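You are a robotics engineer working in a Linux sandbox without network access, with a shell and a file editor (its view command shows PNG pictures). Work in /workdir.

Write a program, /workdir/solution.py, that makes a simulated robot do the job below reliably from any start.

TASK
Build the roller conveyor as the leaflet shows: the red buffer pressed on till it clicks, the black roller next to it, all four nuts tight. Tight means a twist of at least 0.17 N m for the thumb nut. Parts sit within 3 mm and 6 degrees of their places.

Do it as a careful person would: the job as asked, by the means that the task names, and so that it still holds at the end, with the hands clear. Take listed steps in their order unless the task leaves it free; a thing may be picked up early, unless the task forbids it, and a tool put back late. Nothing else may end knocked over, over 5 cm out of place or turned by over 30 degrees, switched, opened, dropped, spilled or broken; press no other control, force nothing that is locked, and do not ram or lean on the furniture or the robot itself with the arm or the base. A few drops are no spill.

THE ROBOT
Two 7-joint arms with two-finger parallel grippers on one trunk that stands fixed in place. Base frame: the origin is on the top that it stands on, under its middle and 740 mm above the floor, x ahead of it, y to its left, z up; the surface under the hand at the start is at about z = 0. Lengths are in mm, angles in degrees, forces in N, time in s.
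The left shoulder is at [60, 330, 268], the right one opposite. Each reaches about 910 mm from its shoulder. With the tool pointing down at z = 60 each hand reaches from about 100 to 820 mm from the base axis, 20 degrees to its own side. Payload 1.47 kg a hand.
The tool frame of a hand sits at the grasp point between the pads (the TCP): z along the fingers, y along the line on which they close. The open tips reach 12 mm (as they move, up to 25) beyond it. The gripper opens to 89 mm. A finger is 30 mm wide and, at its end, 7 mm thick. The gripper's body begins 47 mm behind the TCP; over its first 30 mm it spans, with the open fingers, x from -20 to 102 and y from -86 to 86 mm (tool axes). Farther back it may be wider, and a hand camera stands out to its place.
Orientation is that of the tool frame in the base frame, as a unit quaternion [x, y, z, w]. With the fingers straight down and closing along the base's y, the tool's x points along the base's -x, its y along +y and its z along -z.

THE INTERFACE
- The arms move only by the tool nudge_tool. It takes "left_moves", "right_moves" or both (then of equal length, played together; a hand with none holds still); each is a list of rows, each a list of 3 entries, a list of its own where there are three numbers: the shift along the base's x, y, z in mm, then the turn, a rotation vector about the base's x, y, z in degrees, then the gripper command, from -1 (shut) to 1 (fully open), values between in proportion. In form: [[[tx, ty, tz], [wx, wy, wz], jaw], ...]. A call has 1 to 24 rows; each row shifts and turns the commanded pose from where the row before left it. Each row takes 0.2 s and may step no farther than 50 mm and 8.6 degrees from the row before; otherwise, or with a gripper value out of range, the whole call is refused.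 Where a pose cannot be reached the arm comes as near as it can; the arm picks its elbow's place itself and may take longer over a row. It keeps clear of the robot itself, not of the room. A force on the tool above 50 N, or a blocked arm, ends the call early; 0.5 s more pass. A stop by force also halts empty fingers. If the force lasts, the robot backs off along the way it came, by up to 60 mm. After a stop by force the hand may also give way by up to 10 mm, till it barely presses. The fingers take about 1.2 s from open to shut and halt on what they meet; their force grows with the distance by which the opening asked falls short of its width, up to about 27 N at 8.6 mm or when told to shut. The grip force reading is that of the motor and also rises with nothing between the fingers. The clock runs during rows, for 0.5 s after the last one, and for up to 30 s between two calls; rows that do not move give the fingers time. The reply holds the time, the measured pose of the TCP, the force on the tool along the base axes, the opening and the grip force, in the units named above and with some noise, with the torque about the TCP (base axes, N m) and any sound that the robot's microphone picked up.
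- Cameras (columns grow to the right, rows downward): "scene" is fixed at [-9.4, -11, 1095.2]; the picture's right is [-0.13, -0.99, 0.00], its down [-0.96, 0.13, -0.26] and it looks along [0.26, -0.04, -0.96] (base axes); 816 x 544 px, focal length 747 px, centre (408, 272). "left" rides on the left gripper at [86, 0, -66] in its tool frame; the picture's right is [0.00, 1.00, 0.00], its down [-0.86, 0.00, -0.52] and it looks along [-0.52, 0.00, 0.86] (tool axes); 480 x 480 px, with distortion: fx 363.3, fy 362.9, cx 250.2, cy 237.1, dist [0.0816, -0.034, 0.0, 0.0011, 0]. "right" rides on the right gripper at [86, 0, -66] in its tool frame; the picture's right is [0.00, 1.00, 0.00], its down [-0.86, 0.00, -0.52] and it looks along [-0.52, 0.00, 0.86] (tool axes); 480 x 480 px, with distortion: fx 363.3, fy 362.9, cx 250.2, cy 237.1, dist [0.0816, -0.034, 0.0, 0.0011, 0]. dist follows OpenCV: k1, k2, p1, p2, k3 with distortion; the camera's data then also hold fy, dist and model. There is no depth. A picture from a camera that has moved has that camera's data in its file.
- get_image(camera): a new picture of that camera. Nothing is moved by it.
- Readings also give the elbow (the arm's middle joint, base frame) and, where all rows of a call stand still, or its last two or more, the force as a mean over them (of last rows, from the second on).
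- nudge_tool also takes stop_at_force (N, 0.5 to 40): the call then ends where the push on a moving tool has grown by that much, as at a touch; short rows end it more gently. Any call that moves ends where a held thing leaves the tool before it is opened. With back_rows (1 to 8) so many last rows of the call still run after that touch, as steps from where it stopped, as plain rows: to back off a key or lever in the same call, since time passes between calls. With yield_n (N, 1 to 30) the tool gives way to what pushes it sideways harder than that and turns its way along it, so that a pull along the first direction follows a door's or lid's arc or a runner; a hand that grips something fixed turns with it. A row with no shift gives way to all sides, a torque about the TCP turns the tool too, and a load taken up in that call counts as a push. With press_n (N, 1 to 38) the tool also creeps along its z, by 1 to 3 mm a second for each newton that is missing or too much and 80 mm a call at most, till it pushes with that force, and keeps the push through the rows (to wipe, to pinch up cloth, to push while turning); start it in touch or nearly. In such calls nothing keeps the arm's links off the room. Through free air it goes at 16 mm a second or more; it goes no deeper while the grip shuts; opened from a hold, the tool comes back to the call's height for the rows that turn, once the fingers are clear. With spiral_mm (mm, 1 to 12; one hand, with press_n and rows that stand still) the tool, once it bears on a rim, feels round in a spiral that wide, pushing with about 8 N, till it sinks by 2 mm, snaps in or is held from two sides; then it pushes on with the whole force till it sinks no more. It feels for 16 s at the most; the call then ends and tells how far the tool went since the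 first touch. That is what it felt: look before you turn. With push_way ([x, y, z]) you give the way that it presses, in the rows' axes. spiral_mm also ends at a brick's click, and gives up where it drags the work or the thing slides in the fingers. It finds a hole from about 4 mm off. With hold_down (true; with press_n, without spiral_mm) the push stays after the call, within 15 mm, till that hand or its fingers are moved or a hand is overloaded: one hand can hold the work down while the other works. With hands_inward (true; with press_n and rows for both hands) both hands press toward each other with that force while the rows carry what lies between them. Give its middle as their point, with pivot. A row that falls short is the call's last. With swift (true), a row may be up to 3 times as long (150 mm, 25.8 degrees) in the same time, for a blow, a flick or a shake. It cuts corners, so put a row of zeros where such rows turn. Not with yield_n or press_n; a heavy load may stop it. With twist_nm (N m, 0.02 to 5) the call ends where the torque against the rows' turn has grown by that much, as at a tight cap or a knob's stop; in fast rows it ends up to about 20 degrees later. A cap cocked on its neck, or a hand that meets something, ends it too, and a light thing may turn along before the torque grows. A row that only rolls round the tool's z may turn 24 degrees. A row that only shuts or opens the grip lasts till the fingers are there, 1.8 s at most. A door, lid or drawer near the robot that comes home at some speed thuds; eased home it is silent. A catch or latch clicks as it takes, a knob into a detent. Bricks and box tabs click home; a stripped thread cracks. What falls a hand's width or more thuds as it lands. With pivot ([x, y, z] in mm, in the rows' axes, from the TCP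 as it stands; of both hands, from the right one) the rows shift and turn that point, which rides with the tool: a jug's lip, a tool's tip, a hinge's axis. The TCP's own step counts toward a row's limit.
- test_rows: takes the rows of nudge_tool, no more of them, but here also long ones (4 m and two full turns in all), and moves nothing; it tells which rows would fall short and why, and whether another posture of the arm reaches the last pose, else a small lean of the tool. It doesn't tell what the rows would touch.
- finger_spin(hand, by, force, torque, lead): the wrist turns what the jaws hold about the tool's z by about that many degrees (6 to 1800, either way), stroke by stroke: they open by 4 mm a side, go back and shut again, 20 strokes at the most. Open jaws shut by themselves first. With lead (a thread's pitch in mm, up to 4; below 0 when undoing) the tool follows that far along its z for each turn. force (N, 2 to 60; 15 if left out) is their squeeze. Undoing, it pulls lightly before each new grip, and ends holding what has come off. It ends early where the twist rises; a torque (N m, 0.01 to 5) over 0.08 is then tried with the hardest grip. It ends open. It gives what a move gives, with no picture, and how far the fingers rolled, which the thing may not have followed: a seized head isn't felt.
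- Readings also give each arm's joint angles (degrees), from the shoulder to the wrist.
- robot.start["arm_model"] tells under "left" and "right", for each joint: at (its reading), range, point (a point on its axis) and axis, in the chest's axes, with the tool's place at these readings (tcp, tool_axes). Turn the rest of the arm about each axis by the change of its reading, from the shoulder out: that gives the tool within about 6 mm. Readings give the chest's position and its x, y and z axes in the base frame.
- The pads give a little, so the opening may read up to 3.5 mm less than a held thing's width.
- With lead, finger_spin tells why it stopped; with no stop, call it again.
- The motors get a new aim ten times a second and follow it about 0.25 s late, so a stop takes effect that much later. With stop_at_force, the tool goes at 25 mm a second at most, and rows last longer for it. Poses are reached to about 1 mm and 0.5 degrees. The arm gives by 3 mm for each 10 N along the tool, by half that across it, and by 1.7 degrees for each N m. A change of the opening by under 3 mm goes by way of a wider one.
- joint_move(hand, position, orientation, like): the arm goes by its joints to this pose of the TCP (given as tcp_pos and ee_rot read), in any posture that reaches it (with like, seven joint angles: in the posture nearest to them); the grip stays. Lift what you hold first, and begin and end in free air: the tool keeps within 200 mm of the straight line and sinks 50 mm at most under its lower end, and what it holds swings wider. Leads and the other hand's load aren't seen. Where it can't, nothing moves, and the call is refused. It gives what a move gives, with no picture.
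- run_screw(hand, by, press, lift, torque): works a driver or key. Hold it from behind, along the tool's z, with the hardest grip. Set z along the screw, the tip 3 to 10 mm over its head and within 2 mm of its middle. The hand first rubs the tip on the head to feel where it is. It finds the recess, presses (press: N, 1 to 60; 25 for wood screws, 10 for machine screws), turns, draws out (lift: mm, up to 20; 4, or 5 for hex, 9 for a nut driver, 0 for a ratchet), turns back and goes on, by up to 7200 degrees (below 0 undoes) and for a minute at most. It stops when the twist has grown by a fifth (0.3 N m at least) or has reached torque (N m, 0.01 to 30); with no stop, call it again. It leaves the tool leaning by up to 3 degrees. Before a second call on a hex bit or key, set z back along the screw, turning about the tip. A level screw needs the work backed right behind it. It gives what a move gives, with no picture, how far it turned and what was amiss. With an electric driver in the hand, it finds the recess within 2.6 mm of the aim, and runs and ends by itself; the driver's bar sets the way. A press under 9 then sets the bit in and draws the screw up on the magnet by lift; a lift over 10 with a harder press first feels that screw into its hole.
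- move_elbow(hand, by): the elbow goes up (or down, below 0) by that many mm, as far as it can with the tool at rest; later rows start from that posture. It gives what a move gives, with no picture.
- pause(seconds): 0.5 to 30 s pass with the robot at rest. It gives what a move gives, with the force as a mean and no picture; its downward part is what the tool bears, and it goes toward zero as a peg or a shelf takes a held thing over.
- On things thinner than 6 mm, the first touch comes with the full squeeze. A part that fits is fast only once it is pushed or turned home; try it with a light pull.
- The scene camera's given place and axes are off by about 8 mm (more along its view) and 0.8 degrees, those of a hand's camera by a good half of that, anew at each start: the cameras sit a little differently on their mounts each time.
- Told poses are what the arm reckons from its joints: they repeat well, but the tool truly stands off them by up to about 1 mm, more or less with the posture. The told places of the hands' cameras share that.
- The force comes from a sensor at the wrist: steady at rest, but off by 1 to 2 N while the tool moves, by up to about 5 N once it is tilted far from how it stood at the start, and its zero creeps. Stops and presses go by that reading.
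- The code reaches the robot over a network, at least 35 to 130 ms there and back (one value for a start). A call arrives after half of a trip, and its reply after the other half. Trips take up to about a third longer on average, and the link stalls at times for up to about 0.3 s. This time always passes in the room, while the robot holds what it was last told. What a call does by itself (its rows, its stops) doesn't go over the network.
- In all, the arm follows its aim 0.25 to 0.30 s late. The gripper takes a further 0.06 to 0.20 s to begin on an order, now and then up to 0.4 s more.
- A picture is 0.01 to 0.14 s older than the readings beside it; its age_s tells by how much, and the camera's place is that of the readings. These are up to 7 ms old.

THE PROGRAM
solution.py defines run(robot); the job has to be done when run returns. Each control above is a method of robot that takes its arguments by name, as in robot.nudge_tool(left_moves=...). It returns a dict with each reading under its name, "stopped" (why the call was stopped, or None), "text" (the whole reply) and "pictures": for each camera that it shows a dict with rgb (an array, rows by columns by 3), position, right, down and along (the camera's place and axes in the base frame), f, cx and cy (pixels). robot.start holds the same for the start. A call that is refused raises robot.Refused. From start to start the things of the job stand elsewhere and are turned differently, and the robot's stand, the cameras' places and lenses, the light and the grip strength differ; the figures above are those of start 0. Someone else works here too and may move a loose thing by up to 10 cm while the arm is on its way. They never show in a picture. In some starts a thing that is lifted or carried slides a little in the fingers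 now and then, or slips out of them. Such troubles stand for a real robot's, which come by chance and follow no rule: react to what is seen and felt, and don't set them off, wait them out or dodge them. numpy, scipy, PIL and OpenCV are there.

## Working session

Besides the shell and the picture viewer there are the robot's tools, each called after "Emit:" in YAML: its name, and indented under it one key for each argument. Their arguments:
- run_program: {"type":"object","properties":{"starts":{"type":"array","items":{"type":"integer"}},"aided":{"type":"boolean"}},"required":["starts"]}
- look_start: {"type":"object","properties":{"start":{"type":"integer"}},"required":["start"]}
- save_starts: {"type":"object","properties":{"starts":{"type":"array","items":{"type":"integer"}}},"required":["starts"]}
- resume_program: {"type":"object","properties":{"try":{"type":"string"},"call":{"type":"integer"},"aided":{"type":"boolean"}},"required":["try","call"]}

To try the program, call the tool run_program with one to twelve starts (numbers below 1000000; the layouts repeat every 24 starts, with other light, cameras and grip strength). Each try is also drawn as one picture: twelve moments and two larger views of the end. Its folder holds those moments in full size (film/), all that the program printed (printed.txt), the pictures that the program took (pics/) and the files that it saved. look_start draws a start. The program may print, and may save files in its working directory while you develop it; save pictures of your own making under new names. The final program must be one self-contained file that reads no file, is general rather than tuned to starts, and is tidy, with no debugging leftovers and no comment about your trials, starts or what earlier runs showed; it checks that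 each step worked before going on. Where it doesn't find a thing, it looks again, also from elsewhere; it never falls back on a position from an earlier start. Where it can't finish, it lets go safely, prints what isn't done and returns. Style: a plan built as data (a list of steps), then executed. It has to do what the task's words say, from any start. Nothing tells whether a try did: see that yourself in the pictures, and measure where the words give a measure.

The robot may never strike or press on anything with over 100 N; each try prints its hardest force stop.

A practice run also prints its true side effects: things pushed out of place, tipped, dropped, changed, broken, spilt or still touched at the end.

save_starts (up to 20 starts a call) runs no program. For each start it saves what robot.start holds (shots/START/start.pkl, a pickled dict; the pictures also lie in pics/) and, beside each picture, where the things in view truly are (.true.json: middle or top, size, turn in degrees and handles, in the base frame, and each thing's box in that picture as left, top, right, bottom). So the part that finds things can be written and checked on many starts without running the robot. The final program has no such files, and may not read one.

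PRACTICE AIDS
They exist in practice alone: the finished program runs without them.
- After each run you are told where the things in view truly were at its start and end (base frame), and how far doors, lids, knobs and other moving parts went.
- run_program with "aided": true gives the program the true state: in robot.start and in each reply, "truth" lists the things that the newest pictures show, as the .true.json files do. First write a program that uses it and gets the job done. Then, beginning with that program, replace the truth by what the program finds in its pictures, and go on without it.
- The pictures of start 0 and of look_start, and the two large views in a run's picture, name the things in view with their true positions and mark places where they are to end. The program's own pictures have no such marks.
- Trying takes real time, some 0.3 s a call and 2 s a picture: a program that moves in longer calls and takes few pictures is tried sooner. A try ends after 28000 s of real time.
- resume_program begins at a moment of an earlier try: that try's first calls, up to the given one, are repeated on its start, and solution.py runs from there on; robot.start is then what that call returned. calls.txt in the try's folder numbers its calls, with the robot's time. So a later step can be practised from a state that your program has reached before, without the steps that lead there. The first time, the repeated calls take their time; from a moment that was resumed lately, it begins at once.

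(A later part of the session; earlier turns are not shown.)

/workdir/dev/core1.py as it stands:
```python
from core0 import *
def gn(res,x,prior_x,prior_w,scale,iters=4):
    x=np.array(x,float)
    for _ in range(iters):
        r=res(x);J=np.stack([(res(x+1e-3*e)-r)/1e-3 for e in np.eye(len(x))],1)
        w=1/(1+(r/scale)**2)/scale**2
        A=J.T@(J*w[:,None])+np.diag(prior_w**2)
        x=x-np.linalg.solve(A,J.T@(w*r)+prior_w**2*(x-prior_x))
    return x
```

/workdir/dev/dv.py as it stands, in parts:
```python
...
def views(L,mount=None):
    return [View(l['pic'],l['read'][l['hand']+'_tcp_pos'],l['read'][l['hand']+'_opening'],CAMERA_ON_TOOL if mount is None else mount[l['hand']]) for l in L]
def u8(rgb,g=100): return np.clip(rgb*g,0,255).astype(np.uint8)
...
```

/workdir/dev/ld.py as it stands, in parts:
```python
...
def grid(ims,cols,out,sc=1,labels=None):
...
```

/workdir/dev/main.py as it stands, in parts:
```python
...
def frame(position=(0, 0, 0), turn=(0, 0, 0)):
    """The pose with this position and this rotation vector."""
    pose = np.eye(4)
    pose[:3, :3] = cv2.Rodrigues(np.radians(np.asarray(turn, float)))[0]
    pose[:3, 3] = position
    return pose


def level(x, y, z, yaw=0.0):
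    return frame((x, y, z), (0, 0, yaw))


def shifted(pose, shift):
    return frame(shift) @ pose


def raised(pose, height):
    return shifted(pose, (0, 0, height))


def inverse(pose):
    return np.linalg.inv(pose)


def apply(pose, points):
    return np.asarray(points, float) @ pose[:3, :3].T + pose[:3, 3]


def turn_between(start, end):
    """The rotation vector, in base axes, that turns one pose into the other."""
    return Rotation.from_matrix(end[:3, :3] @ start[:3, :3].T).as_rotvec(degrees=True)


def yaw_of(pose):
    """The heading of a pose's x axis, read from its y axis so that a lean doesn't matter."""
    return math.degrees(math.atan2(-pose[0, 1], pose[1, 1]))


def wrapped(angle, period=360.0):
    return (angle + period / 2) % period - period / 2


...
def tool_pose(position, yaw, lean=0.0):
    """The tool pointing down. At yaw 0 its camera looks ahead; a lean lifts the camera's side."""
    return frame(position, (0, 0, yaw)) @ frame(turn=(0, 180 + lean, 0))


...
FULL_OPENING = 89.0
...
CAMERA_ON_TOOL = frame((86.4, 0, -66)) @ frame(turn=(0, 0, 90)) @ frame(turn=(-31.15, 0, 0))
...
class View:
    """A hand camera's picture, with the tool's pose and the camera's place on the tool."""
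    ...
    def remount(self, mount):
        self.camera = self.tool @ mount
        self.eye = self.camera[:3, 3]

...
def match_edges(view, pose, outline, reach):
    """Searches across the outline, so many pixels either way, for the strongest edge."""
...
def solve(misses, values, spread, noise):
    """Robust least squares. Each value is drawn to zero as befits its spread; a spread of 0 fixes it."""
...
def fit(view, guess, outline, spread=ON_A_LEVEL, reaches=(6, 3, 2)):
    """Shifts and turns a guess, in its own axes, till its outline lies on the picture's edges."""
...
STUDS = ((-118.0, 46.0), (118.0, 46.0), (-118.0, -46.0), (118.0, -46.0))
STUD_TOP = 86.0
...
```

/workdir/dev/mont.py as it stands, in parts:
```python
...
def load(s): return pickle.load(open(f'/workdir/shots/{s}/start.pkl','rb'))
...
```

```bash
cd /workdir && cat src/c_shapes.py && cat dev/build.sh dev/ld.py dev/dv.py dev/explib.py dev/t2.py
```

```text
# ---------------------------------------------------------------------------------------------
# The kit. An outline is a function of where the eye is in the thing's own frame.
# ---------------------------------------------------------------------------------------------

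PLATE_TOP = 8.0
STUDS = ((-118.0, 46.0), (118.0, 46.0), (-118.0, -46.0), (118.0, -46.0))
STUD_TOP = 86.0
POST, POST_SHOULDER, POST_TOP = (122.0, 0.0), 50.0, 62.0
NOTCHES = (-90.0, -54.0, -18.0, 18.0, 54.0, 90.0)
BAR_HOLES = ((118.0, 0.0), (-118.0, 0.0))
BOARD_TOP, BOARD_HALF, PEG_PITCH = 9.0, 73.0, 52.0
CRADLE_TOP, CRADLE_AXLES = 22.0, 18.0
CRADLE_SLOTS = (-105.0, -63.0, -21.0, 21.0, 63.0, 105.0)


def polygon(corners, height, contrast, spacing=2.0):
    """The sides of a level polygon whose corners run anticlockwise."""
    corners = [np.array([*corner, height], float) for corner in corners]
    return [line(a, b, np.cross(unit(b - a), (0, 0, 1)), contrast, spacing)
            for a, b in zip(corners, corners[1:] + corners[:1])]


def rectangle(x0, x1, y0, y1, height, contrast, spacing=2.0):
    return polygon(((x0, y0), (x1, y0), (x1, y1), (x0, y1)), height, contrast, spacing)


def faces(side, eye):
    return side.outward[0] @ (eye - side.points[0]) > 0


def barrel(eye, radius, bottom, top, contrast, rim=None):
    """The silhouette of a cylinder round the z axis and, given its contrast, the rim of the end in view."""
    heading = math.degrees(math.atan2(eye[1], eye[0]))
    half = math.degrees(math.acos(min(radius / max(math.hypot(eye[0], eye[1]), 1e-6), 1.0)))
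    near_end, far_end = (top, bottom) if eye[2] > (top + bottom) / 2 else (bottom, top)
    pieces = [arc((0, 0, near_end), radius, contrast, heading + 180, 360 - 2 * half)]
    if half > 20:
        pieces.append(arc((0, 0, far_end), radius, contrast, heading, 2 * half))
        for angle in np.radians([heading - half, heading + half]):
            outward = np.array([math.cos(angle), math.sin(angle), 0])
            pieces.append(line(radius * outward + (0, 0, bottom), radius * outward + (0, 0, top), outward, contrast))
        if rim is not None:
            pieces.append(arc((0, 0, near_end), radius, rim, heading, 2 * half))
    return pieces


def plate_outline(eye):
    arrow = ((-40, -4.8), (16, -4.8), (16, -13.8), (40, 0), (16, 13.8), (16, 4.8), (-40, 4.8))
    sides = rectangle(-139.8, 139.8, -61.8, 61.8, PLATE_TOP - 1.3, BLUER, 5)
    sides = [moved(frame((0, 0, -5.5)), side) if faces(side, eye) else side for side in sides]
    return joined(polygon(arrow, PLATE_TOP + 0.1, (0.6, 0.3, 0)) + sides)


def sleeve_outline(eye):
    return joined(barrel(eye, 9, -15, 15, DARKER, LIGHTER) + [arc((0, 0, 15), 3.6, DARKER, spacing=0.7)])


def nut_outline(eye):
    return joined(barrel(eye, 11.7, -8, 8, DIFFERENT, DIFFERENT) + [arc((0, 0, 8), 3.6, DARKER, spacing=0.7)])


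def buffer_outline(eye):
    return joined(barrel(eye, 10.9, -14, 12, REDDER))


def bar_holes(height):
    return [arc((x, y, height), 3.5, DARKER, spacing=0.8) for x, y in BAR_HOLES]


def rail_outline(eye):
    ends = [-130.0] + [notch + side for notch in NOTCHES for side in (-5.2, 5.2)] + [130.0]
    return joined(bar_holes(11) + [side for x0, x1 in zip(ends[::2], ends[1::2])
                                   for side in rectangle(x0, x1, -8, 8, 11, LIGHTER, 3)])


def guide_outline(eye):
    sides = rectangle(-130, 130, -8, 8, 7, YELLOWER, 3)
    return joined(bar_holes(7) + sides + [moved(frame((0, 0, -14)), side) for side in sides if faces(side, eye)])


def roller_outline(eye, contrast=DIFFERENT):
    lying = frame(turn=(0, 90, 0))
    eye = apply(inverse(lying), eye)
    far = -1 if eye[2] > 0 else 1
    pieces = barrel(eye, 9.5, -36, 36, contrast, DIFFERENT)
    pieces += barrel(eye, 3, -far * 38, -far * 53, DIFFERENT)
    return moved(lying, joined(pieces))


def brake_outline(eye):
    return roller_outline(eye, DARKER)


def cradle_outline(eye):
    ends = [-124.0] + [slot + side for slot in CRADLE_SLOTS for side in (-6, 6)] + [124.0]
    return joined([side for x0, x1 in zip(ends[::2], ends[1::2]) for y in (-46.5, 46.5)
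                   for side in rectangle(x0, x1, y - 6.5, y + 6.5, CRADLE_TOP, (0.5, 0.2, -0.3), 3)])


def board_outline(eye):
    return joined(rectangle(-BOARD_HALF, BOARD_HALF, -BOARD_HALF, BOARD_HALF, BOARD_TOP, (0.6, 0.1, -0.4), 3))


#!/bin/bash
cd /workdir; cat src/*.py > dev/main.py; cp dev/main.py solution.py
for t in "$@"; do cat dev/$t.py >> solution.py; done
python3 -c "import ast;ast.parse(open('solution.py').read())"
import pickle,numpy as np,cv2
from scipy.spatial.transform import Rotation as Rot
np.set_printoptions(suppress=True,precision=2,linewidth=200)
def log(run): return pickle.load(open(f'/workdir/runs/{run}/log.pkl','rb'))
def grid(ims,cols,out,sc=1,labels=None):
    o=[]
    for i,im in enumerate(ims):
        im=np.ascontiguousarray(im).astype(np.uint8)
        if im.ndim==2: im=np.dstack([im]*3)
        if sc!=1: im=cv2.resize(im,None,fx=sc,fy=sc,interpolation=cv2.INTER_CUBIC if sc>1 else cv2.INTER_AREA)
        im=im.copy();cv2.putText(im,str(i if labels is None else labels[i]),(3,14),0,0.5,(0,255,0),1);o.append(im)
    h=max(i.shape[0] for i in o);w=max(i.shape[1] for i in o)
    o=[np.pad(i,((0,h-i.shape[0]),(0,w-i.shape[1]),(0,0))) for i in o]
    while len(o)%cols:o.append(np.zeros_like(o[0]))
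    cv2.imwrite('/workdir/view/'+out+'.png',np.vstack([np.hstack(o[i:i+cols]) for i in range(0,len(o),cols)])[:,:,::-1])
from main import *
from ld import log,grid
def views(L,mount=None):
    return [View(l['pic'],l['read'][l['hand']+'_tcp_pos'],l['read'][l['hand']+'_opening'],CAMERA_ON_TOOL if mount is None else mount[l['hand']]) for l in L]
def u8(rgb,g=100): return np.clip(rgb*g,0,255).astype(np.uint8)
def top(v,T,hx,hy,res=0.1,gain=110):
    B,A=np.meshgrid(np.arange(hy,-hy,-res),np.arange(-hx,hx,res),indexing='ij')
    im=u8(sample(v.rgb,v.project(apply(T,np.stack([A,B,A*0],-1)))),gain)
    for s in range(-int(hx),int(hx)+1):
        if res>0.15 and s%2: continue
        k=min(int((s+hx)/res),im.shape[1]-1);im[-(14 if s%10==0 else 5):,k]=(0,255,0) if s else (255,0,0)
    for s in range(-int(hy),int(hy)+1):
        if res>0.15 and s%2: continue
        k=min(int((s+hy)/res),im.shape[0]-1);im[k,:(14 if s%10==0 else 5)]=(0,255,0) if s else (255,0,0)
    return im
def overlay(v,items,sc=1,crop=None,gain=100):
    im=cv2.resize(u8(v.rgb,gain),None,fx=sc,fy=sc,interpolation=cv2.INTER_CUBIC)
    for T,outline in items:
        e=outline(apply(inverse(T),v.eye));P=apply(T,e.points);P=P[v.shows(P)]
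        for p in (v.project(P)+.5)*sc-.5:
            cv2.circle(im,tuple(np.round(p).astype(int)),1 if sc>=2 else 0,(0,255,0),-1)
    if crop: im=im[int(crop[1]*sc):int(crop[3]*sc),int(crop[0]*sc):int(crop[2]*sc)]
    return im
def xyyaw(T): return np.r_[T[:3,3],yaw_of(T)].round(2)
import numpy as np, pickle, math, time, os
from scipy.spatial.transform import Rotation as Rot
DOWN=Rot.from_quat([0,1,0,0])
def ori(yaw=0,pitch=0,roll=0):
    return Rot.from_euler('z',yaw,degrees=True)*Rot.from_euler('y',pitch,degrees=True)*Rot.from_euler('x',roll,degrees=True)*DOWN
class X:
    def __init__(s,robot):
        s.r=robot; s.last=robot.start; s.jaw={'left':1,'right':1}; s.n=0; s.log=[]
    def pose(s,h): return np.array(s.last[h+'_tcp_pos'],float),Rot.from_quat(s.last[h+'_ee_rot'])
    def rows(s,h,p,R,jaw=None,step=40,dstep=8):
        p0,R0=s.pose(h); d=np.array(p,float)-p0; w=(R*R0.inv()).as_rotvec(degrees=True)
        n=max(1,math.ceil(np.linalg.norm(d)/step),math.ceil(np.linalg.norm(w)/dstep))
        if jaw is not None: s.jaw[h]=jaw
        return [[(d/n).tolist(),(w/n).tolist(),s.jaw[h]]]*n
    def go(s,h,p,R,jaw=None,step=40,**kw):
        rows=s.rows(h,p,R,jaw,step)
        for i in range(0,len(rows),24):
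            s.last=s.r.nudge_tool(**{h+'_moves':rows[i:i+24]},**kw)
        p1,R1=s.pose(h)

        return s.last
    def snap(s,h,name=None):
        r=s.r.get_image(camera=h)
        s.n+=1
        pickle.dump(r,open(f'snap_{name or s.n}.pkl','wb'))
        return r
from dv import *
import pickle,main
M=pickle.load(open('mounts.pkl','rb'))
run='004_start0';V=views(log(run),M[run])
def it(v,T,o,**k):
    f=fit(v,T,o,**k);print(o.__name__,xyyaw(f.pose),round(f.quality,2),f.visible);return f.pose,o
o=[]
o.append(overlay(V[16],[it(V[16],level(310,287,24),sleeve_outline),it(V[16],level(262,231,24),sleeve_outline),it(V[16],level(306,339,24),sleeve_outline),it(V[16],level(206,279,17),nut_outline),it(V[16],level(202,331,17),nut_outline),it(V[16],level(258,283,23),buffer_outline),it(V[16],level(258,283,0,-86),board_outline)],2,(40,0,480,380)))
o.append(overlay(V[36],[it(V[36],level(277,-277,0,-62),cradle_outline),it(V[36],level(268,-259,18,28),brake_outline),it(V[36],level(287,-296,18,28),roller_outline)],1.6))
grid(o,2,'a')
for i in(14,15): it(V[i],level(258,283,23),buffer_outline);it(V[i],level(258,283,0,-86),board_outline);it(V[i],level(310,287,24),sleeve_outline);it(V[i],level(206,279,17),nut_outline)
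for i in(34,35): it(V[i],level(277,-277,0,-62),cradle_outline);it(V[i],level(268,-259,18,28),brake_outline);it(V[i],level(287,-296,18,28),roller_outline)
for i in(37,38,39): it(V[i],level(412,-156,11,-90),rail_outline)
for i in(17,18,19): it(V[i],level(423,161,7,-90),guide_outline)
for i in(0,1,3,7,12): it(V[i],level(302,45,0,-90),plate_outline)
```

View /workdir/start0/pics/000_scene.png

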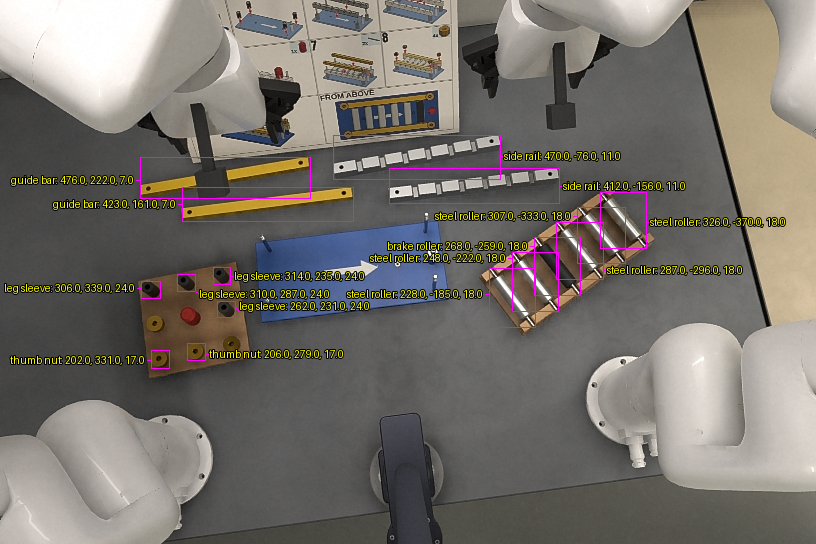

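View /workdir/view/a.png

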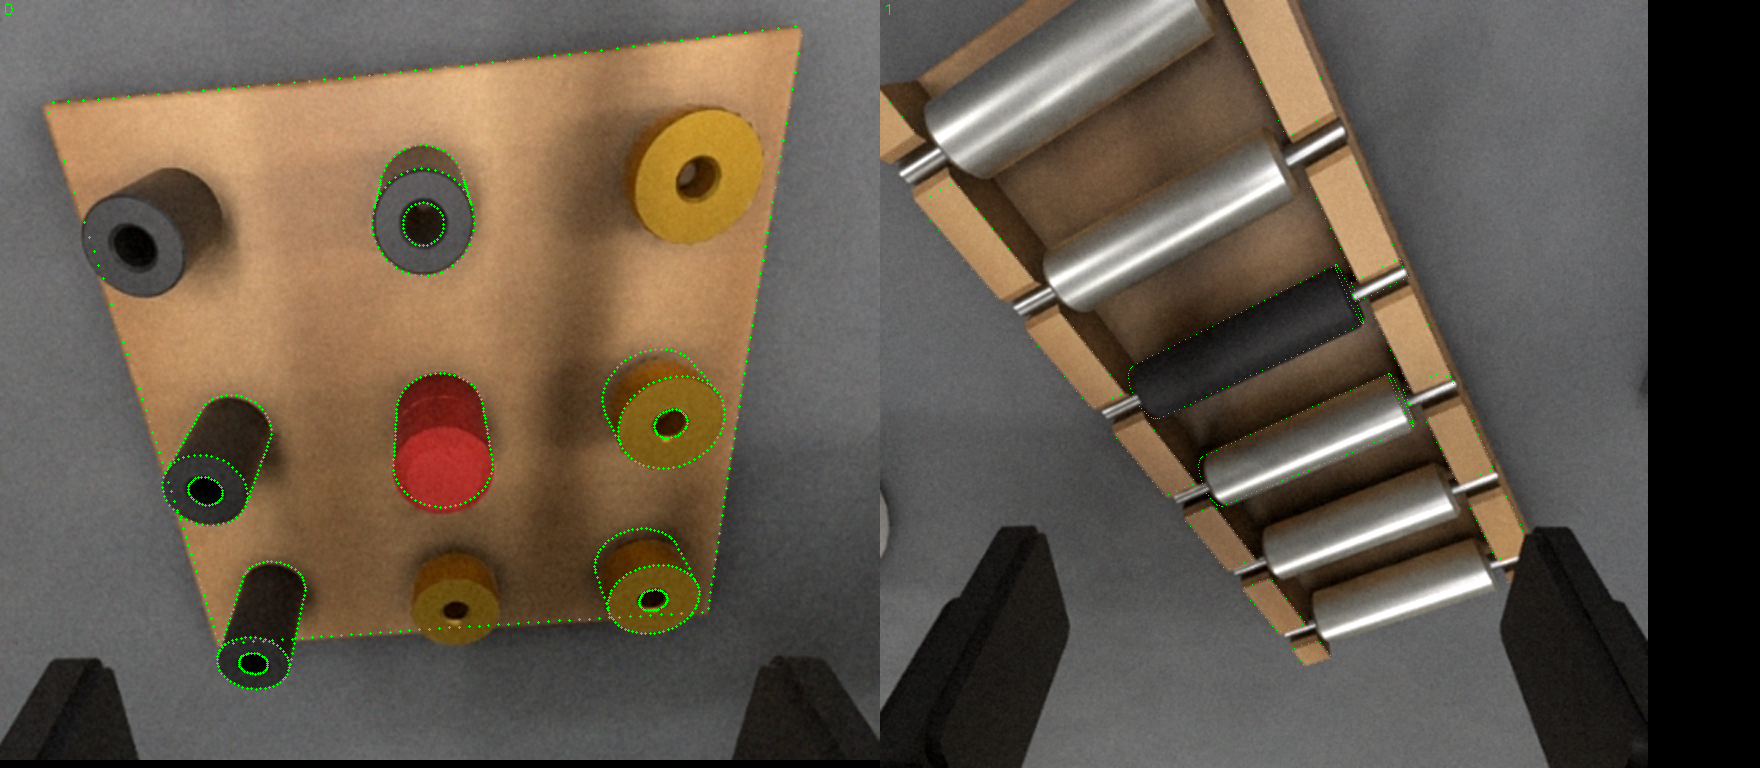

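```bash
cd /workdir && cat dev/tr.py dev/ba2.py dev/mont.py; cat shots/0/*scene.true.json | head -c 3000; ls shots/0 runs/004_start0 runs/008_start7
```

```text
import json,pickle
from collections import defaultdict
import numpy as np
np.set_printoptions(suppress=True,linewidth=200)
allt=defaultdict(list)
for s in range(24):
    T={}
    for c in ['scene','left','right']:
        for t in json.load(open(f'shots/{s}/pics/000_{c}.true.json'))['things']:
            T[(t['name'],tuple(t['centre']))]=t
    d=pickle.load(open(f'shots/{s}/start.pkl','rb'))
    print(s,d['left_tcp_pos'],d['right_tcp_pos'],d['chest position'], [ (k[0][:6],k[1][:2],t['yaw']) for k,t in sorted(T.items()) if k[0] in('side rail','guide bar','brake roller')])
    for k,t in T.items(): allt[k[0]].append(list(t['centre'])+t['size']+[t['yaw']])
for k,v in allt.items():
    v=np.array(v);print(k,len(v),v.min(0),v.max(0))
from ba import *
from core1 import gn
D1=np.array([8,139.8,61.8,-40,16,40,4.8,13.8,0.1])
def solve2(L,mode,freeD=False):
    V=[]
    for l in L:
        v=View(l['pic'])
        if mode=='tcp':
            h=l['hand'];Rt=Rot.from_quat(l['read'][h+'_ee_rot'])
            Rc=Rot.from_euler('ZXY',[90,-31.15,0],degrees=True)
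            v.p0=np.array(l['read'][h+'_tcp_pos'])+(Rot.from_matrix(v.R0)*Rc.inv()).apply([86.4,0,-66]);v.set_mount(np.zeros(6))
        V.append(v)
    x=np.r_[np.zeros(6),init(V[0]),D1,0,0,0];x0=x.copy()
    for it,reach in enumerate((20,12,8,4,3,2,2)):
        for v in V:v.set_mount(x[:6])
        M=[measure(v,x[6:9],x[9:18],reach) for v in V]
        def res(x,split=False):
            r=[]
            for v,(cl,ok,uv,n,cls) in zip(V,M):
                v.set_mount(x[:6]);P=model(x[9:18],cl)[0][ok]
                r.append(((v.project(pose2(*x[6:9],P))-uv)*n).sum(1)+x[18+cls])
            return r if split else np.concatenate(r)
        pw=np.r_[[.1]*3,[1]*3,[.01]*3,1e3,[1 if freeD and it>3 else 1e3]*8,[1 if it>3 else 1e3]*3]
        x=gn(res,x,x0,pw,reach/6,3)
    res(x);out=[]
    for v in V:
        p=v.p.copy();d=np.zeros(3)
        for reach in(3,2):
            v.p=p+d;cl,ok,uv,n,cls=measure(v,x[6:9],x[9:18],reach);P=pose2(*x[6:9],model(x[9:18],cl)[0][ok])
            def r1(d):
                v.p=p+d;return ((v.project(P)-uv)*n).sum(1)+x[18+cls]
            d=gn(r1,d,0,np.ones(3),0.3)
        out.append(np.r_[d,np.median(abs(r1(d)))*1.48])
    return x,np.array(out)
if __name__=='__main__':
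  for run in('004_start0','004_start3','004_start5'):
    for hand in('left','right'):
        L=[l for l in log(run) if l['hand']==hand and l['tag']=='plate']
        for mode in('cam','tcp'):
            x,o=solve2(L,mode,True)
            print(run,hand,mode,'mount',x[:6],'plate',x[6:9],'rms',np.sqrt((o**2).mean(0)),'max',abs(o).max(0))
        print('    D',x[9:18],x[18:])
  print(o)
  L=log('005_start0');grid([l['pic']['rgb'] for l in L if l['tag']=='jaw'],3,'a',0.8)
import pickle, numpy as np, cv2, sys
from PIL import Image
def load(s): return pickle.load(open(f'/workdir/shots/{s}/start.pkl','rb'))
if __name__=='__main__':
  for g in range(4):
    ims=[]
    for s in range(g*6,g*6+6):
        im=load(s)['pictures']['scene']['rgb'].copy()
        cv2.putText(im,str(s),(10,30),0,1,(255,0,0),2)
        ims.append(im)
    M=np.vstack([np.hstack(ims[i*2:i*2+2]) for i in range(3)])
    Image.fromarray(M).save(f'/workdir/view/m{g}.png')
runs/004_start0:
calls.txt
film
film.png
log.pkl
pics
printed.txt
solution.py

runs/008_start7:
calls.txt
film
film.png
out.txt
pics
printed.txt
res.pkl
solution.py

shots/0:
pics
start.pklcat: 'shots/0/*scene.true.json': No such file or directory
```

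```bash
cd /workdir && cat > dev/lay.py <<'E'
import json,pickle,numpy as np
def truth(s):
    T={}
    for c in ['scene','left','right']:
        for t in json.load(open(f'/workdir/shots/{s}/pics/000_{c}.true.json'))['things']:
            T[(t['name'],tuple(t['centre']))]=t
    return T
if __name__=='__main__':
  for s in range(24):
    T=truth(s)
    g=lambda n:[(k[1][:2],t['yaw']) for k,t in sorted(T.items()) if k[0]==n]
    f=lambda L:' '.join('(%d,%d,%d)'%(*p,y) for p,y in L)
    dn=[np.hypot(p[0]-60,p[1]-330) for p,y in g('thumb nut')]
    dr=[np.hypot(p[0]-60,p[1]+330) for p,y in g('steel roller')+g('brake roller')]
    print(s,'nut',np.round(dn),'roll',np.round(min(dr or [0])),len(dr),'brake',f(g('brake roller')),'rail',f(g('side rail')),'guide',f(g('guide bar')),'board',f(g('peg board')))
E
python3 dev/lay.py; head -c 2500 runs/008_start7/out.txt; tail -40 runs/008_start7/solution.py
```

```text
0 nut [142. 155.] roll 217.0 6 brake (268,-259,-62) rail (412,-156,-90) (470,-76,-87) guide (423,161,-90) (476,222,-87) board 
1 nut [152. 178.] roll 128.0 6 brake (223,-262,-111) rail (397,-137,-97) (461,-79,-89) guide (418,231,-86) (469,215,-90) board 
2 nut [165. 171.] roll 118.0 6 brake (207,-229,-104) rail (390,-144,-90) (465,-76,-89) guide (414,191,-91) (482,200,-90) board 
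3 nut [177. 186.] roll 244.0 6 brake (301,-281,-86) rail (418,-129,-87) (462,-102,-92) guide (433,189,-95) (480,192,-90) board 
4 nut [143. 162.] roll 197.0 6 brake (248,-252,-83) rail (388,-136,-95) (447,-106,-94) guide (407,250,-83) (462,229,-94) board 
5 nut [119. 141.] roll 245.0 6 brake (298,-270,-82) rail (420,-110,-89) (470,-155,-92) guide (438,255,-91) (477,218,-90) board 
6 nut [124. 155.] roll 240.0 6 brake (287,-248,-77) rail (399,-135,-90) (444,-147,-92) guide (430,194,-87) (471,207,-91) board 
7 nut [ 91. 121.] roll 177.0 6 brake (258,-253,-102) rail (407,-165,-88) (456,-125,-88) guide (422,251,-102) (482,200,-90) board 
8 nut [147. 159.] roll 246.0 6 brake (299,-223,-86) rail (400,-154,-86) (448,-115,-92) guide (406,149,-92) (465,205,-96) board 
9 nut [177. 188.] roll 147.0 6 brake (214,-242,-95) rail (405,-108,-97) (457,-105,-89) guide (399,244,-92) (464,224,-88) board 
10 nut [176. 211.] roll 166.0 6 brake (233,-251,-95) rail (369,-171,-104) (461,-94,-88) guide (435,235,-88) (482,200,-90) board 
11 nut [121. 123.] roll 193.0 6 brake (227,-230,-68) rail (395,-156,-94) (459,-77,-95) guide (400,120,-84) (472,261,-89) board 
12 nut [134. 141.] roll 232.0 6 brake (295,-265,-93) rail (409,-137,-84) (470,-136,-90) guide (426,259,-92) (477,192,-89) board 
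13 nut [144. 161.] roll 159.0 6 brake (245,-258,-106) rail (402,-87,-93) (471,-118,-89) guide (415,271,-86) (470,178,-88) board 
14 nut [200. 208.] roll 179.0 6 brake (213,-226,-70) rail (380,-168,-100) (437,-145,-90) guide (439,172,-90) (476,212,-88) board 
15 nut [143. 157.] roll 170.0 6 brake (256,-258,-106) rail (407,-135,-85) (465,-111,-85) guide (387,270,-84) (468,208,-89) board 
16 nut [185. 179.] roll 202.0 6 brake (256,-282,-73) rail (418,-146,-90) (454,-160,-90) guide (422,228,-85) (471,194,-92) board 
17 nut [100. 146.] roll 247.0 6 brake (312,-223,-93) rail (406,-156,-88) (447,-133,-90) guide (392,256,-80) (466,225,-87) board 
18 nut [ 98. 111.] roll 134.0 6 brake (242,-233,-113) rail (416,-83,-87) (460,-76,-90) guide (405,268,-87) (464,208,-89) board 
19 nut [204. 199.] roll 165.0 6 brake (220,-239,-87) rail (391,-114,-98) (462,-151,-91) guide (419,206,-90) (464,194,-91) board 
20 nut [137. 129.] roll 141.0 6 brake (220,-246,-101) rail (398,-118,-96) (448,-91,-91) guide (405,248,-89) (474,224,-94) board 
21 nut [214. 218.] roll 235.0 6 brake (295,-275,-91) rail (406,-94,-92) (463,-110,-88) guide (447,165,-89) (482,200,-90) board 
22 nut [157. 184.] roll 218.0 6 brake (270,-271,-77) rail (400,-143,-94) (467,-114,-87) guide (414,249,-83) (472,199,-88) board 
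23 nut [133. 141.] roll 217.0 6 brake (256,-236,-65) rail (419,-133,-89) (469,-106,-90) guide (426,177,-88) (469,263,-91) board 
hi [46.8, -23.1, -39.1, 86.4, -15.1, 111.1, -175.5] [400.5, 400.3, 500.4] [31.1, 409.0, 554.0]
side [54.9, -80.9, -41.7, 113.8, -56.1, 127.7, -175.3] [250.3, 619.7, 349.4] [-73.7, 581.9, 353.0]
hi [64.2, -29.9, -45.6, 85.6, -23.0, 114.5, -167.0] [400.3, -399.8, 500.0] [44.1, -449.1, 539.9]
side [59.4, -85.0, -39.1, 113.2, -58.2, 132.3, -172.1] [249.6, -619.7, 348.9] [-58.1, -594.9, 334.2]
        return [[(d/n).tolist(),(w/n).tolist(),s.jaw[h]]]*n
    def go(s,h,p,R,jaw=None,step=40,**kw):
        rows=s.rows(h,p,R,jaw,step)
        for i in range(0,len(rows),24):
            s.last=s.r.nudge_tool(**{h+'_moves':rows[i:i+24]},**kw)
        p1,R1=s.pose(h)

        return s.last
    def snap(s,h,name=None):
        r=s.r.get_image(camera=h)
        s.n+=1
        pickle.dump(r,open(f'snap_{name or s.n}.pkl','wb'))
        return r
def run(robot):
    x=X(robot); f=open('out.txt','w')
    def P(*a): print(*a,file=f,flush=True)
    def test(h,p,yaw,pitch,via):
        p0,R0=x.pose(h);y0=(R0*DOWN.inv()).as_euler('ZYX',degrees=True)[0]
        R=ori(yaw,pitch);w=(R*ori(yaw).inv()).as_rotvec(degrees=True)
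        a=np.array(via,float);b=np.array([p[0],p[1],90.]);c=np.array(p,float)
        rows=[[(a-p0).tolist(),[0,0,yaw-y0],-0.2],[[0,0,0],w.tolist(),-0.2],[(b-a).tolist(),[0,0,0],-0.2],[(c-b).tolist(),[0,0,0],-0.2]]
        return robot.test_rows(**{h+'_moves':rows})['text']
    res={}
    x.go('right',[330,-100,250],ori(0),jaw=-0.2)
    for name,park in (('hi',[400,400,500]),('side',[250,620,350])):
        x.go('left',park,ori(0),jaw=-0.2);P(name,x.last['left_joint angles'],x.last['left_tcp_pos'],x.last['left_elbow'])
        for p in ((150,330),(150,288),(175,377),(200,340)):
            for yaw,pitch in ((0,0),(-45,0),(-90,0),(-135,0),(-180,0),(-225,0),(-180,-15),(-135,-15),(-90,15),(-270,-15)):
                res['R '+name,p[0],p[1],f'{yaw}/{pitch}']=test('right',[*p,36],yaw,pitch,[290,280,130])
    x.go('right',[400,-400,500],ori(0))
    x.go('left',[330,200,250],ori(0))
    for p in ((150,330),(150,288),(175,377),(200,340)):
        for yaw,pitch in ((180,-10),(180,-20),(180,-30),(0,20),(0,35),(0,50),(135,-20),(45,30)):
            res['L own',p[0],p[1],f'{yaw}/{pitch}']=test('left',[*p,36],yaw,pitch,[290,330,130])
    for name,park in (('hi',[400,-400,500]),('side',[250,-620,350])):
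        x.go('right',park,ori(0),jaw=-0.2);P(name,x.last['right_joint angles'],x.last['right_tcp_pos'],x.last['right_elbow'])
        for p in ((176,-352),(178,-379),(200,-330),(300,-400)):
            for yaw,pitch in ((-20,0),(0,0),(160,0),(180,0)):
                res['L '+name,p[0],p[1],f'{yaw}/{pitch}']=test('left',[*p,36],yaw,pitch,[290,-280,130])
    pickle.dump(res,open('res.pkl','wb'))
```

```bash
cd /workdir && cat > src/e_arm.py <<'E'
# ---------------------------------------------------------------------------------------------
# An arm
# ---------------------------------------------------------------------------------------------

class Trouble(Exception):
    """A step did not go as it should."""


class Arm:
    """One arm with its gripper and camera. It keeps track of the pose that it was last told."""

    def __init__(self, robot, side):
        self.robot, self.side = robot, side
        self.outward = 1 if side == "left" else -1
        self.mount = CAMERA_ON_TOOL
        self.read(robot.start)
        self.aim, self.gap = self.pose, FULL_OPENING

    def read(self, reply):
        self.pose = frame(reply[f"{self.side}_tcp_pos"])
        self.pose[:3, :3] = Rotation.from_quat(reply[f"{self.side}_ee_rot"]).as_matrix()
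        self.opening = reply[f"{self.side}_opening"]
        self.force = np.array(reply[f"{self.side}_contact_force"])
        self.text, self.stopped = reply["text"], reply.get("stopped")

    def heading(self, pose):
        """A tool pose's yaw, counted so that the wrist can turn straight from one to another."""
        middle = 150 * self.outward
        return middle + wrapped(yaw_of(pose) - middle)

    def rows(self, start, end, step):
        yaws = self.heading(start), self.heading(end)
        tilts = [frame(turn=(0, 0, -yaw)) @ shifted(pose, -pose[:3, 3]) for yaw, pose in zip(yaws, (start, end))]
        shift, turn, tilt = end[:3, 3] - start[:3, 3], yaws[1] - yaws[0], turn_between(*tilts)
        count = math.ceil(max(np.linalg.norm(shift) / step, (abs(turn) + np.linalg.norm(tilt)) / 8.4, 1))
        poses = [level(*(start[:3, 3] + part * shift), yaws[0] + part * turn) @ frame(turn=part * tilt) @ tilts[0]
                 for part in np.linspace(0, 1, count + 1)]
        return [self.row(shift / count, turn_between(a, b)) for a, b in zip(poses, poses[1:])]

    def row(self, shift=(0, 0, 0), turn=(0, 0, 0)):
        return [[float(v) for v in shift], [float(v) for v in turn], 2 * self.gap / FULL_OPENING - 1]

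    def play(self, rows, **options):
        """Plays rows and tells whether they ran to their end."""
        for first in range(0, len(rows), 24):
            self.read(self.robot.nudge_tool(**{f"{self.side}_moves": rows[first:first + 24]}, **options))
            if self.stopped:
                self.aim = self.pose
                return False
        return True

    def attempt(self, *poses, step=45.0, rest=0, **options):
        """Moves through poses, rests for so many rows, and tells whether nothing stopped it."""
        rows = [row for a, b in zip((self.aim,) + poses, poses) for row in self.rows(a, b, step)]
        self.aim = poses[-1]
        return self.play(rows + [self.row()] * rest, **options)

    def move(self, *poses, **options):
        if not self.attempt(*poses, **options):
            raise Trouble(f"the {self.side} arm was stopped: {self.stopped}")

    def grip(self, gap):
        self.gap = gap
        self.play([self.row()])

    def settle(self, goal, shift=0.35, turn=0.15):
        """Comes closer to a pose than one move does. The joints stick, so each try takes a run-up."""
        aim = goal
        for _ in range(5):
            self.move(frame(aim[:3, 3] + (0, 0, 4), (0, 0, 1.5)) @ shifted(aim, -aim[:3, 3]), aim, rest=2)
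            miss, twist = goal[:3, 3] - self.pose[:3, 3], turn_between(self.pose, goal)
            if np.linalg.norm(miss[:2]) < shift and abs(twist[2]) < turn:
                return
            aim = frame(aim[:3, 3] + 0.6 * miss, 0.6 * twist) @ shifted(aim, -aim[:3, 3])

    def look(self):
        picture = self.robot.get_image(camera=self.side)["pictures"][self.side]
        return View(picture, self.pose[:3, 3], self.opening, self.mount)

    def look_from(self, *poses):
        self.move(*poses, rest=3)
        return self.look()


def calibrated(views, plate):
    """The camera's place on the tool and the plate's pose that explain several views of the plate."""
    def unpack(values):
        return CAMERA_ON_TOOL @ frame(values[:3], values[3:6]), plate @ level(*values[6:8], 0, values[8])

    def misses(values):
        mount, pose = unpack(values)
        for view in views:
            view.remount(mount)
        return np.concatenate([found.misses(view, pose) for view, found in zip(views, matches)])

    values = np.zeros(9)
    for reach in (20, 12, 8, 4, 3, 2):
        mount, pose = unpack(values)
        for view in views:
            view.remount(mount)
        matches = [match_edges(view, pose, plate_outline, reach) for view in views]
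        values = solve(misses, values, (5, 5, 5, 0.6, 0.6, 0.6, 20, 20, 10), max(reach / 4, 0.4))
    quality = (np.abs(misses(values)) < 1.5).sum() / max(sum(found.visible for found in matches), 1)
    return *unpack(values), quality


E
cat > dev/rec.py <<'E'


# ---- dev recorder ----
import pickle as _pk, time as _time, os as _os
np.set_printoptions(suppress=True, precision=2, linewidth=200)
_out = open('out.txt', 'w')
def P(*a): print(*a, file=_out, flush=True)
def xyz(T): return np.r_[T[:3, 3], yaw_of(T)].round(2)
class Rec:
    def __init__(s, robot, n=0):
        s._r = robot; s.start = robot.start; s.Refused = robot.Refused; s.n = n; s.f = open('calls.pkl', 'wb')
        _pk.dump(('start', {}, dict(robot.start)), s.f); s.f.flush()
    def __getattr__(s, name):
        def call(**k):
            r = getattr(s._r, name)(**k); s.n += 1
            _pk.dump((name, k, dict(r)), s.f); s.f.flush()
            return r
        return call
_vf = open('views.pkl', 'wb')
_look = Arm.look
_nv = [0]
def look(self, tag=''):
    pic = self.robot.get_image(camera=self.side)["pictures"][self.side]
    _pk.dump(dict(pic=pic, tcp=self.pose[:3, 3], opening=self.opening, mount=self.mount, side=self.side, tag=tag, call=self.robot.n), _vf); _vf.flush()
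    P('  view', _nv[0], tag, self.side, xyz(self.pose), self.opening); _nv[0] += 1
    return View(pic, self.pose[:3, 3], self.opening, self.mount)
Arm.look = look
E
cat >> dev/dv.py <<'E'
import pickle
def stream(path):
    o=[]
    with open(path,'rb') as f:
        while True:
            try:o.append(pickle.load(f))
            except EOFError:return o
def rv(run):
    V=[]
    for d in stream(f'/workdir/runs/{run}/views.pkl'):
        v=View(d['pic'],d['tcp'],d['opening'],d['mount']);v.d=d;V.append(v)
    return V
E
cat > dev/e1.py <<'E'

def calibrate(arm):
    s=arm.outward
    V=[arm.look_from(tool_pose(p,s*y)) for p,y in (((300,20,160),0),((300,20,160),60),((300,20,160),120),((300,20,160),180),((300,45,140),255))]
    arm.mount,arm.plate,q=calibrated(V,level(302,45,0,-90))
    P('calib',arm.side,xyz(arm.plate),q,arm.mount[:3,3])
def save(name,arms,**k):
    _pk.dump(dict(n=arms[0].robot.n,arms=[{a:b for a,b in vars(x).items() if a!='robot'} for x in arms],**k),open(name+'.pkl','wb'));P('SAVE',name,arms[0].robot.n)
def st(a,tag=''): P(tag,xyz(a.pose),'open',a.opening,'F',a.force,'|',a.stopped, '|', [l for l in a.text.split('\n') if 'sound' in l.lower() or 'hear' in l.lower()])
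def run(robot):
    robot=Rec(robot);L,R=Arm(robot,'left'),Arm(robot,'right')
    L.move(tool_pose((330,330,300),0))
    calibrate(R);R.move(tool_pose((300,-100,200),-120),tool_pose((330,-330,300),-60))
    calibrate(L)
    save('cal',(L,R))
    sl=SLEEVES
    for k,(p,stud) in enumerate(zip(sl,STUDS)):
        yaw=GYAW
        L.gap=30
        T=tool_pose((*p,44),yaw)
        L.move(raised(L.aim,max(0,150-L.aim[2,3])),raised(T,106),raised(T,40),rest=3);v=L.look('sleeve before')
        f=fit(v,level(*p,24),sleeve_outline,(5,5,0,0,0,0),(10,5,2));P('sleeve',xyz(f.pose),f.quality)
        T=tool_pose((*f.pose[:2,3],45),yaw)
        L.attempt(T,step=15,rest=2);st(L,'down')
        L.grip(0);st(L,'grip')
        if k==0:L.look('gripped')
        L.attempt(raised(T,35),step=8);st(L,'lift')
        S=apply(L.plate,(*stud,0));yw=180 if stud[1]<0 else 180
        G=tool_pose((*S[:2],STUD_TOP+36+2),yw)
        L.move(raised(T,100),raised(G,20),step=30,rest=3);v=L.look('over stud')
        held=fit(v,v.tool@frame((0,0,21),(0,180,0)),sleeve_outline,(3,3,3,2,2,0));h=inverse(v.tool)@held.pose;P('held',h[:3,3],held.quality,held.visible)
        L.settle(G);st(L,'settled');P('miss',G[:3,3]-L.pose[:3,3])
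        if k==0:L.look('settled')
        L.attempt(raised(L.aim,-10),step=2,stop_at_force=4);st(L,'enter')
        L.attempt(raised(L.aim,40-L.aim[2,3]),step=5,stop_at_force=5);st(L,'seat')
        if k==0:L.look('seated')
        L.grip(28);L.move(raised(L.aim,100),step=25,rest=2);st(L,'up')
        L.look('after')
    save('sleeves',(L,R))
E
python3 - <<'E'
import sys;sys.path.insert(0,'dev')
from lay import truth
for k,t in truth(21).items():print(k,t['yaw'],t['size'])
E
```

```text
('leg sleeve', (333.0, 261.0, 24.0)) -85.0 [18.0, 18.0, 30.0]
('leg sleeve', (375.0, 369.0, 24.0)) -85.0 [18.0, 18.0, 30.0]
('leg sleeve', (380.0, 318.0, 24.0)) -85.0 [18.0, 18.0, 30.0]
('leg sleeve', (385.0, 266.0, 24.0)) -85.0 [18.0, 18.0, 30.0]
('side rail', (406.0, -94.0, 11.0)) -92.0 [260.0, 16.0, 22.0]
('guide bar', (447.0, 165.0, 7.0)) -89.0 [260.0, 16.0, 14.0]
('side rail', (463.0, -110.0, 11.0)) -88.0 [260.0, 16.0, 22.0]
('guide bar', (482.0, 200.0, 7.0)) -90.0 [260.0, 16.0, 14.0]
('steel roller', (297.0, -191.0, 18.0)) -91.0 [19.0, 106.0, 19.0]
('steel roller', (296.0, -233.0, 18.0)) -91.0 [19.0, 106.0, 19.0]
('steel roller', (295.0, -317.0, 18.0)) -91.0 [19.0, 106.0, 19.0]
('steel roller', (294.0, -359.0, 18.0)) -91.0 [19.0, 106.0, 19.0]
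('steel roller', (293.0, -401.0, 18.0)) -91.0 [19.0, 106.0, 19.0]
('brake roller', (295.0, -275.0, 18.0)) -91.0 [19.0, 106.0, 19.0]
('thumb nut', (272.0, 360.0, 17.0)) -85.0 [24.0, 24.0, 16.0]
('thumb nut', (277.0, 308.0, 17.0)) -85.0 [24.0, 24.0, 16.0]
```

```bash
cd /workdir && sed -i 's/yw=180 if stud\[1\]<0 else 180/yw=90/; 1i SLEEVES=[(333,261),(385,266),(380,318),(375,369)];GYAW=90' dev/e1.py && dev/build.sh rec e1
```

```text
(no output)
```

Emit:
run_program:
  starts: [21]

```text
start 21: the program ran to its end; ended at 147 s after 92 calls; force stops 0; side effects: none; picture: runs/009_start21/film.png
truly, at the start (base frame, mm): leg sleeve middle [333.0, 261.0, 24.0], turned -85.0 degrees; leg sleeve middle [375.0, 369.0, 24.0], turned -85.0 degrees; leg sleeve middle [380.0, 318.0, 24.0], turned -85.0 degrees; leg sleeve middle [385.0, 266.0, 24.0], turned -85.0 degrees; side rail middle [406.0, -94.0, 11.0], turned -92.0 degrees; guide bar middle [447.0, 165.0, 7.0], turned -89.0 degrees; side rail middle [463.0, -110.0, 11.0], turned -88.0 degrees; guide bar middle [482.0, 200.0, 7.0], turned -90.0 degrees; steel roller middle [297.0, -191.0, 18.0], turned -91.0 degrees; steel roller middle [296.0, -233.0, 18.0], turned -91.0 degrees; steel roller middle [295.0, -317.0, 18.0], turned -91.0 degrees; steel roller middle [294.0, -359.0, 18.0], turned -91.0 degrees; steel roller middle [293.0, -401.0, 18.0], turned -91.0 degrees; brake roller middle [295.0, -275.0, 18.0], turned -91.0 degrees; thumb nut middle [272.0, 360.0, 17.0], turned -85.0 degrees; thumb nut middle [277.0, 308.0, 17.0], turned -85.0 degrees
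truly, at the end (base frame, mm): leg sleeve middle [256.0, -73.0, 23.0], turned -84.0 degrees; leg sleeve middle [256.0, 163.0, 23.0], turned -84.0 degrees; leg sleeve middle [348.0, -73.0, 23.0], turned -84.0 degrees; side rail middle [406.0, -94.0, 11.0], turned -92.0 degrees; guide bar middle [447.0, 165.0, 7.0], turned -89.0 degrees; side rail middle [463.0, -110.0, 11.0], turned -88.0 degrees; guide bar middle [482.0, 200.0, 7.0], turned -90.0 degrees; steel roller middle [297.0, -191.0, 18.0], turned -91.0 degrees; steel roller middle [296.0, -233.0, 18.0], turned -91.0 degrees; steel roller middle [295.0, -317.0, 18.0], turned -91.0 degrees; steel roller middle [294.0, -359.0, 18.0], turned -91.0 degrees; steel roller middle [293.0, -401.0, 18.0], turned -91.0 degrees; brake roller middle [295.0, -275.0, 18.0], turned -91.0 degrees; thumb nut middle [272.0, 360.0, 17.0], turned -85.0 degrees; thumb nut middle [282.0, 256.0, 17.0], turned -85.0 degrees; thumb nut middle [324.0, 364.0, 17.0], turned -85.0 degrees
```

```bash
cd /workdir; cat runs/009_start21/out.txt | cut -c1-200; cd dev; python3 - <<'E'
from dv import *
V=rv('009_start21')
grid([u8(V[i].rgb) for i in (10,11,12,13,14,15,17,20)],4,'a')
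E
```

```text
  view 0  right [299.5  19.6 160.1  -0. ] 88.8
  view 1  right [299.8  19.3 159.9 -59.9] 88.8
  view 2  right [ 299.7   20.   160.4 -120.1] 88.8
  view 3  right [ 299.6    19.8   160.1  -179.89] 88.8
  view 4  right [299.2   44.6  140.5  105.11] 88.8
calib right [301.89  44.68   0.   -90.51] 0.9792256846081209 [ 86.46   5.25 -63.04]
  view 5  left [300.3  19.2 160.4  -0. ] 88.8
  view 6  left [299.3  19.6 160.2  59.9] 88.8
  view 7  left [299.6   19.7  159.7  120.25] 88.8
  view 8  left [ 299.7    19.7   160.1  -179.89] 88.8
  view 9  left [ 299.8    45.    140.6  -105.27] 88.8
calib left [301.82  44.86   0.   -90.06] 0.9831858407079646 [ 95.04  -0.1  -65.2 ]
SAVE cal 23
  view 10 sleeve before left [331.4  261.1   84.6   90.16] 30.0
sleeve [333.34 259.93  24.    -0.  ] 0.7099236641221374
down [331.8  259.9   44.8   90.16] open 30.0 F [0.  0.  0.1] | None | []
grip [332.   259.8   45.    90.16] open 18.0 F [ 0.9 -0.2  0.4] | None | []
  view 11 gripped left [332.   259.8   45.    90.16] 18.0
lift [331.6  260.2   80.2   90.16] open 18.0 F [ 0.3 -0.1 -0.3] | None | []
  view 12 over stud left [346.2  162.2  144.5   90.16] 18.0
held [-3.56 -0.   24.  ] 0.6692307692307692 130
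settled [348.3  163.5  124.7   90.08] open 18.0 F [0.  0.  0.1] | None | []
miss [-0.35 -0.68 -0.7 ]
  view 13 settled left [348.3  163.5  124.7   90.08] 18.0
enter [348.4  163.1  113.9   90.08] open 18.0 F [ 0.1 -0.2 -0.2] | None | []
seat [348.1  162.8   44.2   90.08] open 18.0 F [ 0.  -0.1  0.8] | stopped in row 15 (left hand): the force on the tool changed by as much as was asked; the commanded pose now lies on the row's line, a
  view 14 seated left [348.1  162.8   44.2   90.08] 18.0
up [347.8  163.1  144.    90.08] open 28.1 F [0.  0.1 0.1] | None | []
  view 15 after left [347.8  163.1  144.    90.08] 28.1
  view 16 sleeve before left [384.9 266.5  83.9  90. ] 30.0
sleeve [384.87 264.69  24.    -0.  ] 0.7480916030534351
down [385.2  265.2   44.7   90.08] open 30.0 F [0.2 0.2 0.3] | None | []
grip [385.2  265.3   44.7   90.08] open 18.0 F [ 0.3 -0.1  0.1] | None | []
lift [384.8  265.2   80.    90.08] open 18.0 F [ 0.1  0.2 -0.3] | None | []
  view 17 over stud left [347.7  -73.6  143.7   90.08] 18.0
held [-2.1   0.01 22.6 ] 0.7307692307692307 130
settled [347.8  -73.1  123.5   90.32] open 18.0 F [ 0.1  0.  -0.1] | None | []
miss [-0.1  -0.08  0.5 ]
enter [348.1  -73.4  114.2   90.32] open 18.0 F [ 0.1 -0.1  0.1] | None | []
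seat [348.4  -73.2   43.8   90.32] open 18.0 F [ 0.  -0.1  0.4] | stopped in row 15 (left hand): the force on the tool changed by as much as was asked; the commanded pose now lies on the row's line, a
up [347.3  -72.9  143.5   90.32] open 28.1 F [ 0.2 -0.1  0. ] | None | []
  view 18 after left [347.3  -72.9  143.5   90.32] 28.1
  view 19 sleeve before left [379.3  318.9   83.8   89.68] 30.0
sleeve [380.21 316.33  24.    -0.  ] 0.6641221374045801
down [379.8  316.9   45.2   89.68] open 30.0 F [0.2 0.1 0. ] | None | []
grip [379.7  316.9   45.    89.68] open 18.0 F [-0.2  0.   0.2] | None | []
lift [379.6  316.8   80.    89.68] open 18.0 F [ 0.2  0.1 -0.2] | None | []
  view 20 over stud left [254.6  163.2  144.6   89.68] 18.0
held [-2.93  0.   23.66] 0.6692307692307692 130
settled [255.9  163.1  123.9   89.92] open 18.0 F [ 0.1 -0.1  0.1] | None | []
miss [ 0.05 -0.19  0.1 ]
enter [256.   162.8  113.5   89.92] open 18.0 F [0.1 0.2 0.1] | None | []
seat [256.   162.4   43.8   89.92] open 18.0 F [0.1 0.  0.6] | stopped in row 15 (left hand): the force on the tool changed by as much as was asked; the commanded pose now lies on the row's line, as f
up [255.8  163.4  144.    89.92] open 28.1 F [ 0.  -0.2  0. ] | None | []
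  view 21 after left [255.8  163.4  144.    89.92] 28.1
  view 22 sleeve before left [374.6  369.9   84.3   89.84] 30.0
sleeve [375.39 368.26  24.    -0.  ] 0.648854961832061
down [375.1  368.9   44.9   89.84] open 30.0 F [0.  0.2 0.3] | None | []
grip [375.   368.9   44.8   89.84] open 18.0 F [ 0.2 -0.2  0. ] | None | []
lift [375.1  368.7   79.8   89.84] open 18.0 F [ 0.3 -0.3 -0.2] | None | []
  view 23 over stud left [254.6  -73.1  143.2   89.84] 18.0
held [-2.87  0.01 23.77] 0.6923076923076923 130
settled [255.5 -73.1 123.6  90. ] open 18.0 F [ 0.  -0.1 -0.2] | None | []
miss [0.2  0.01 0.4 ]
enter [255.5 -73.3 113.1  90. ] open 18.0 F [0.2 0.  0.2] | None | []
seat [255.5 -73.9  43.9  90. ] open 18.0 F [ 0.  -0.1  0.9] | stopped in row 15 (left hand): the force on the tool changed by as much as was asked; the commanded pose now lies on the row's line, as fa
up [255.  -73.4 143.7  90. ] open 28.1 F [ 0.2 -0.2 -0.1] | None | []
  view 24 after left [255.  -73.4 143.7  90. ] 28.1
SAVE sleeves 92
```

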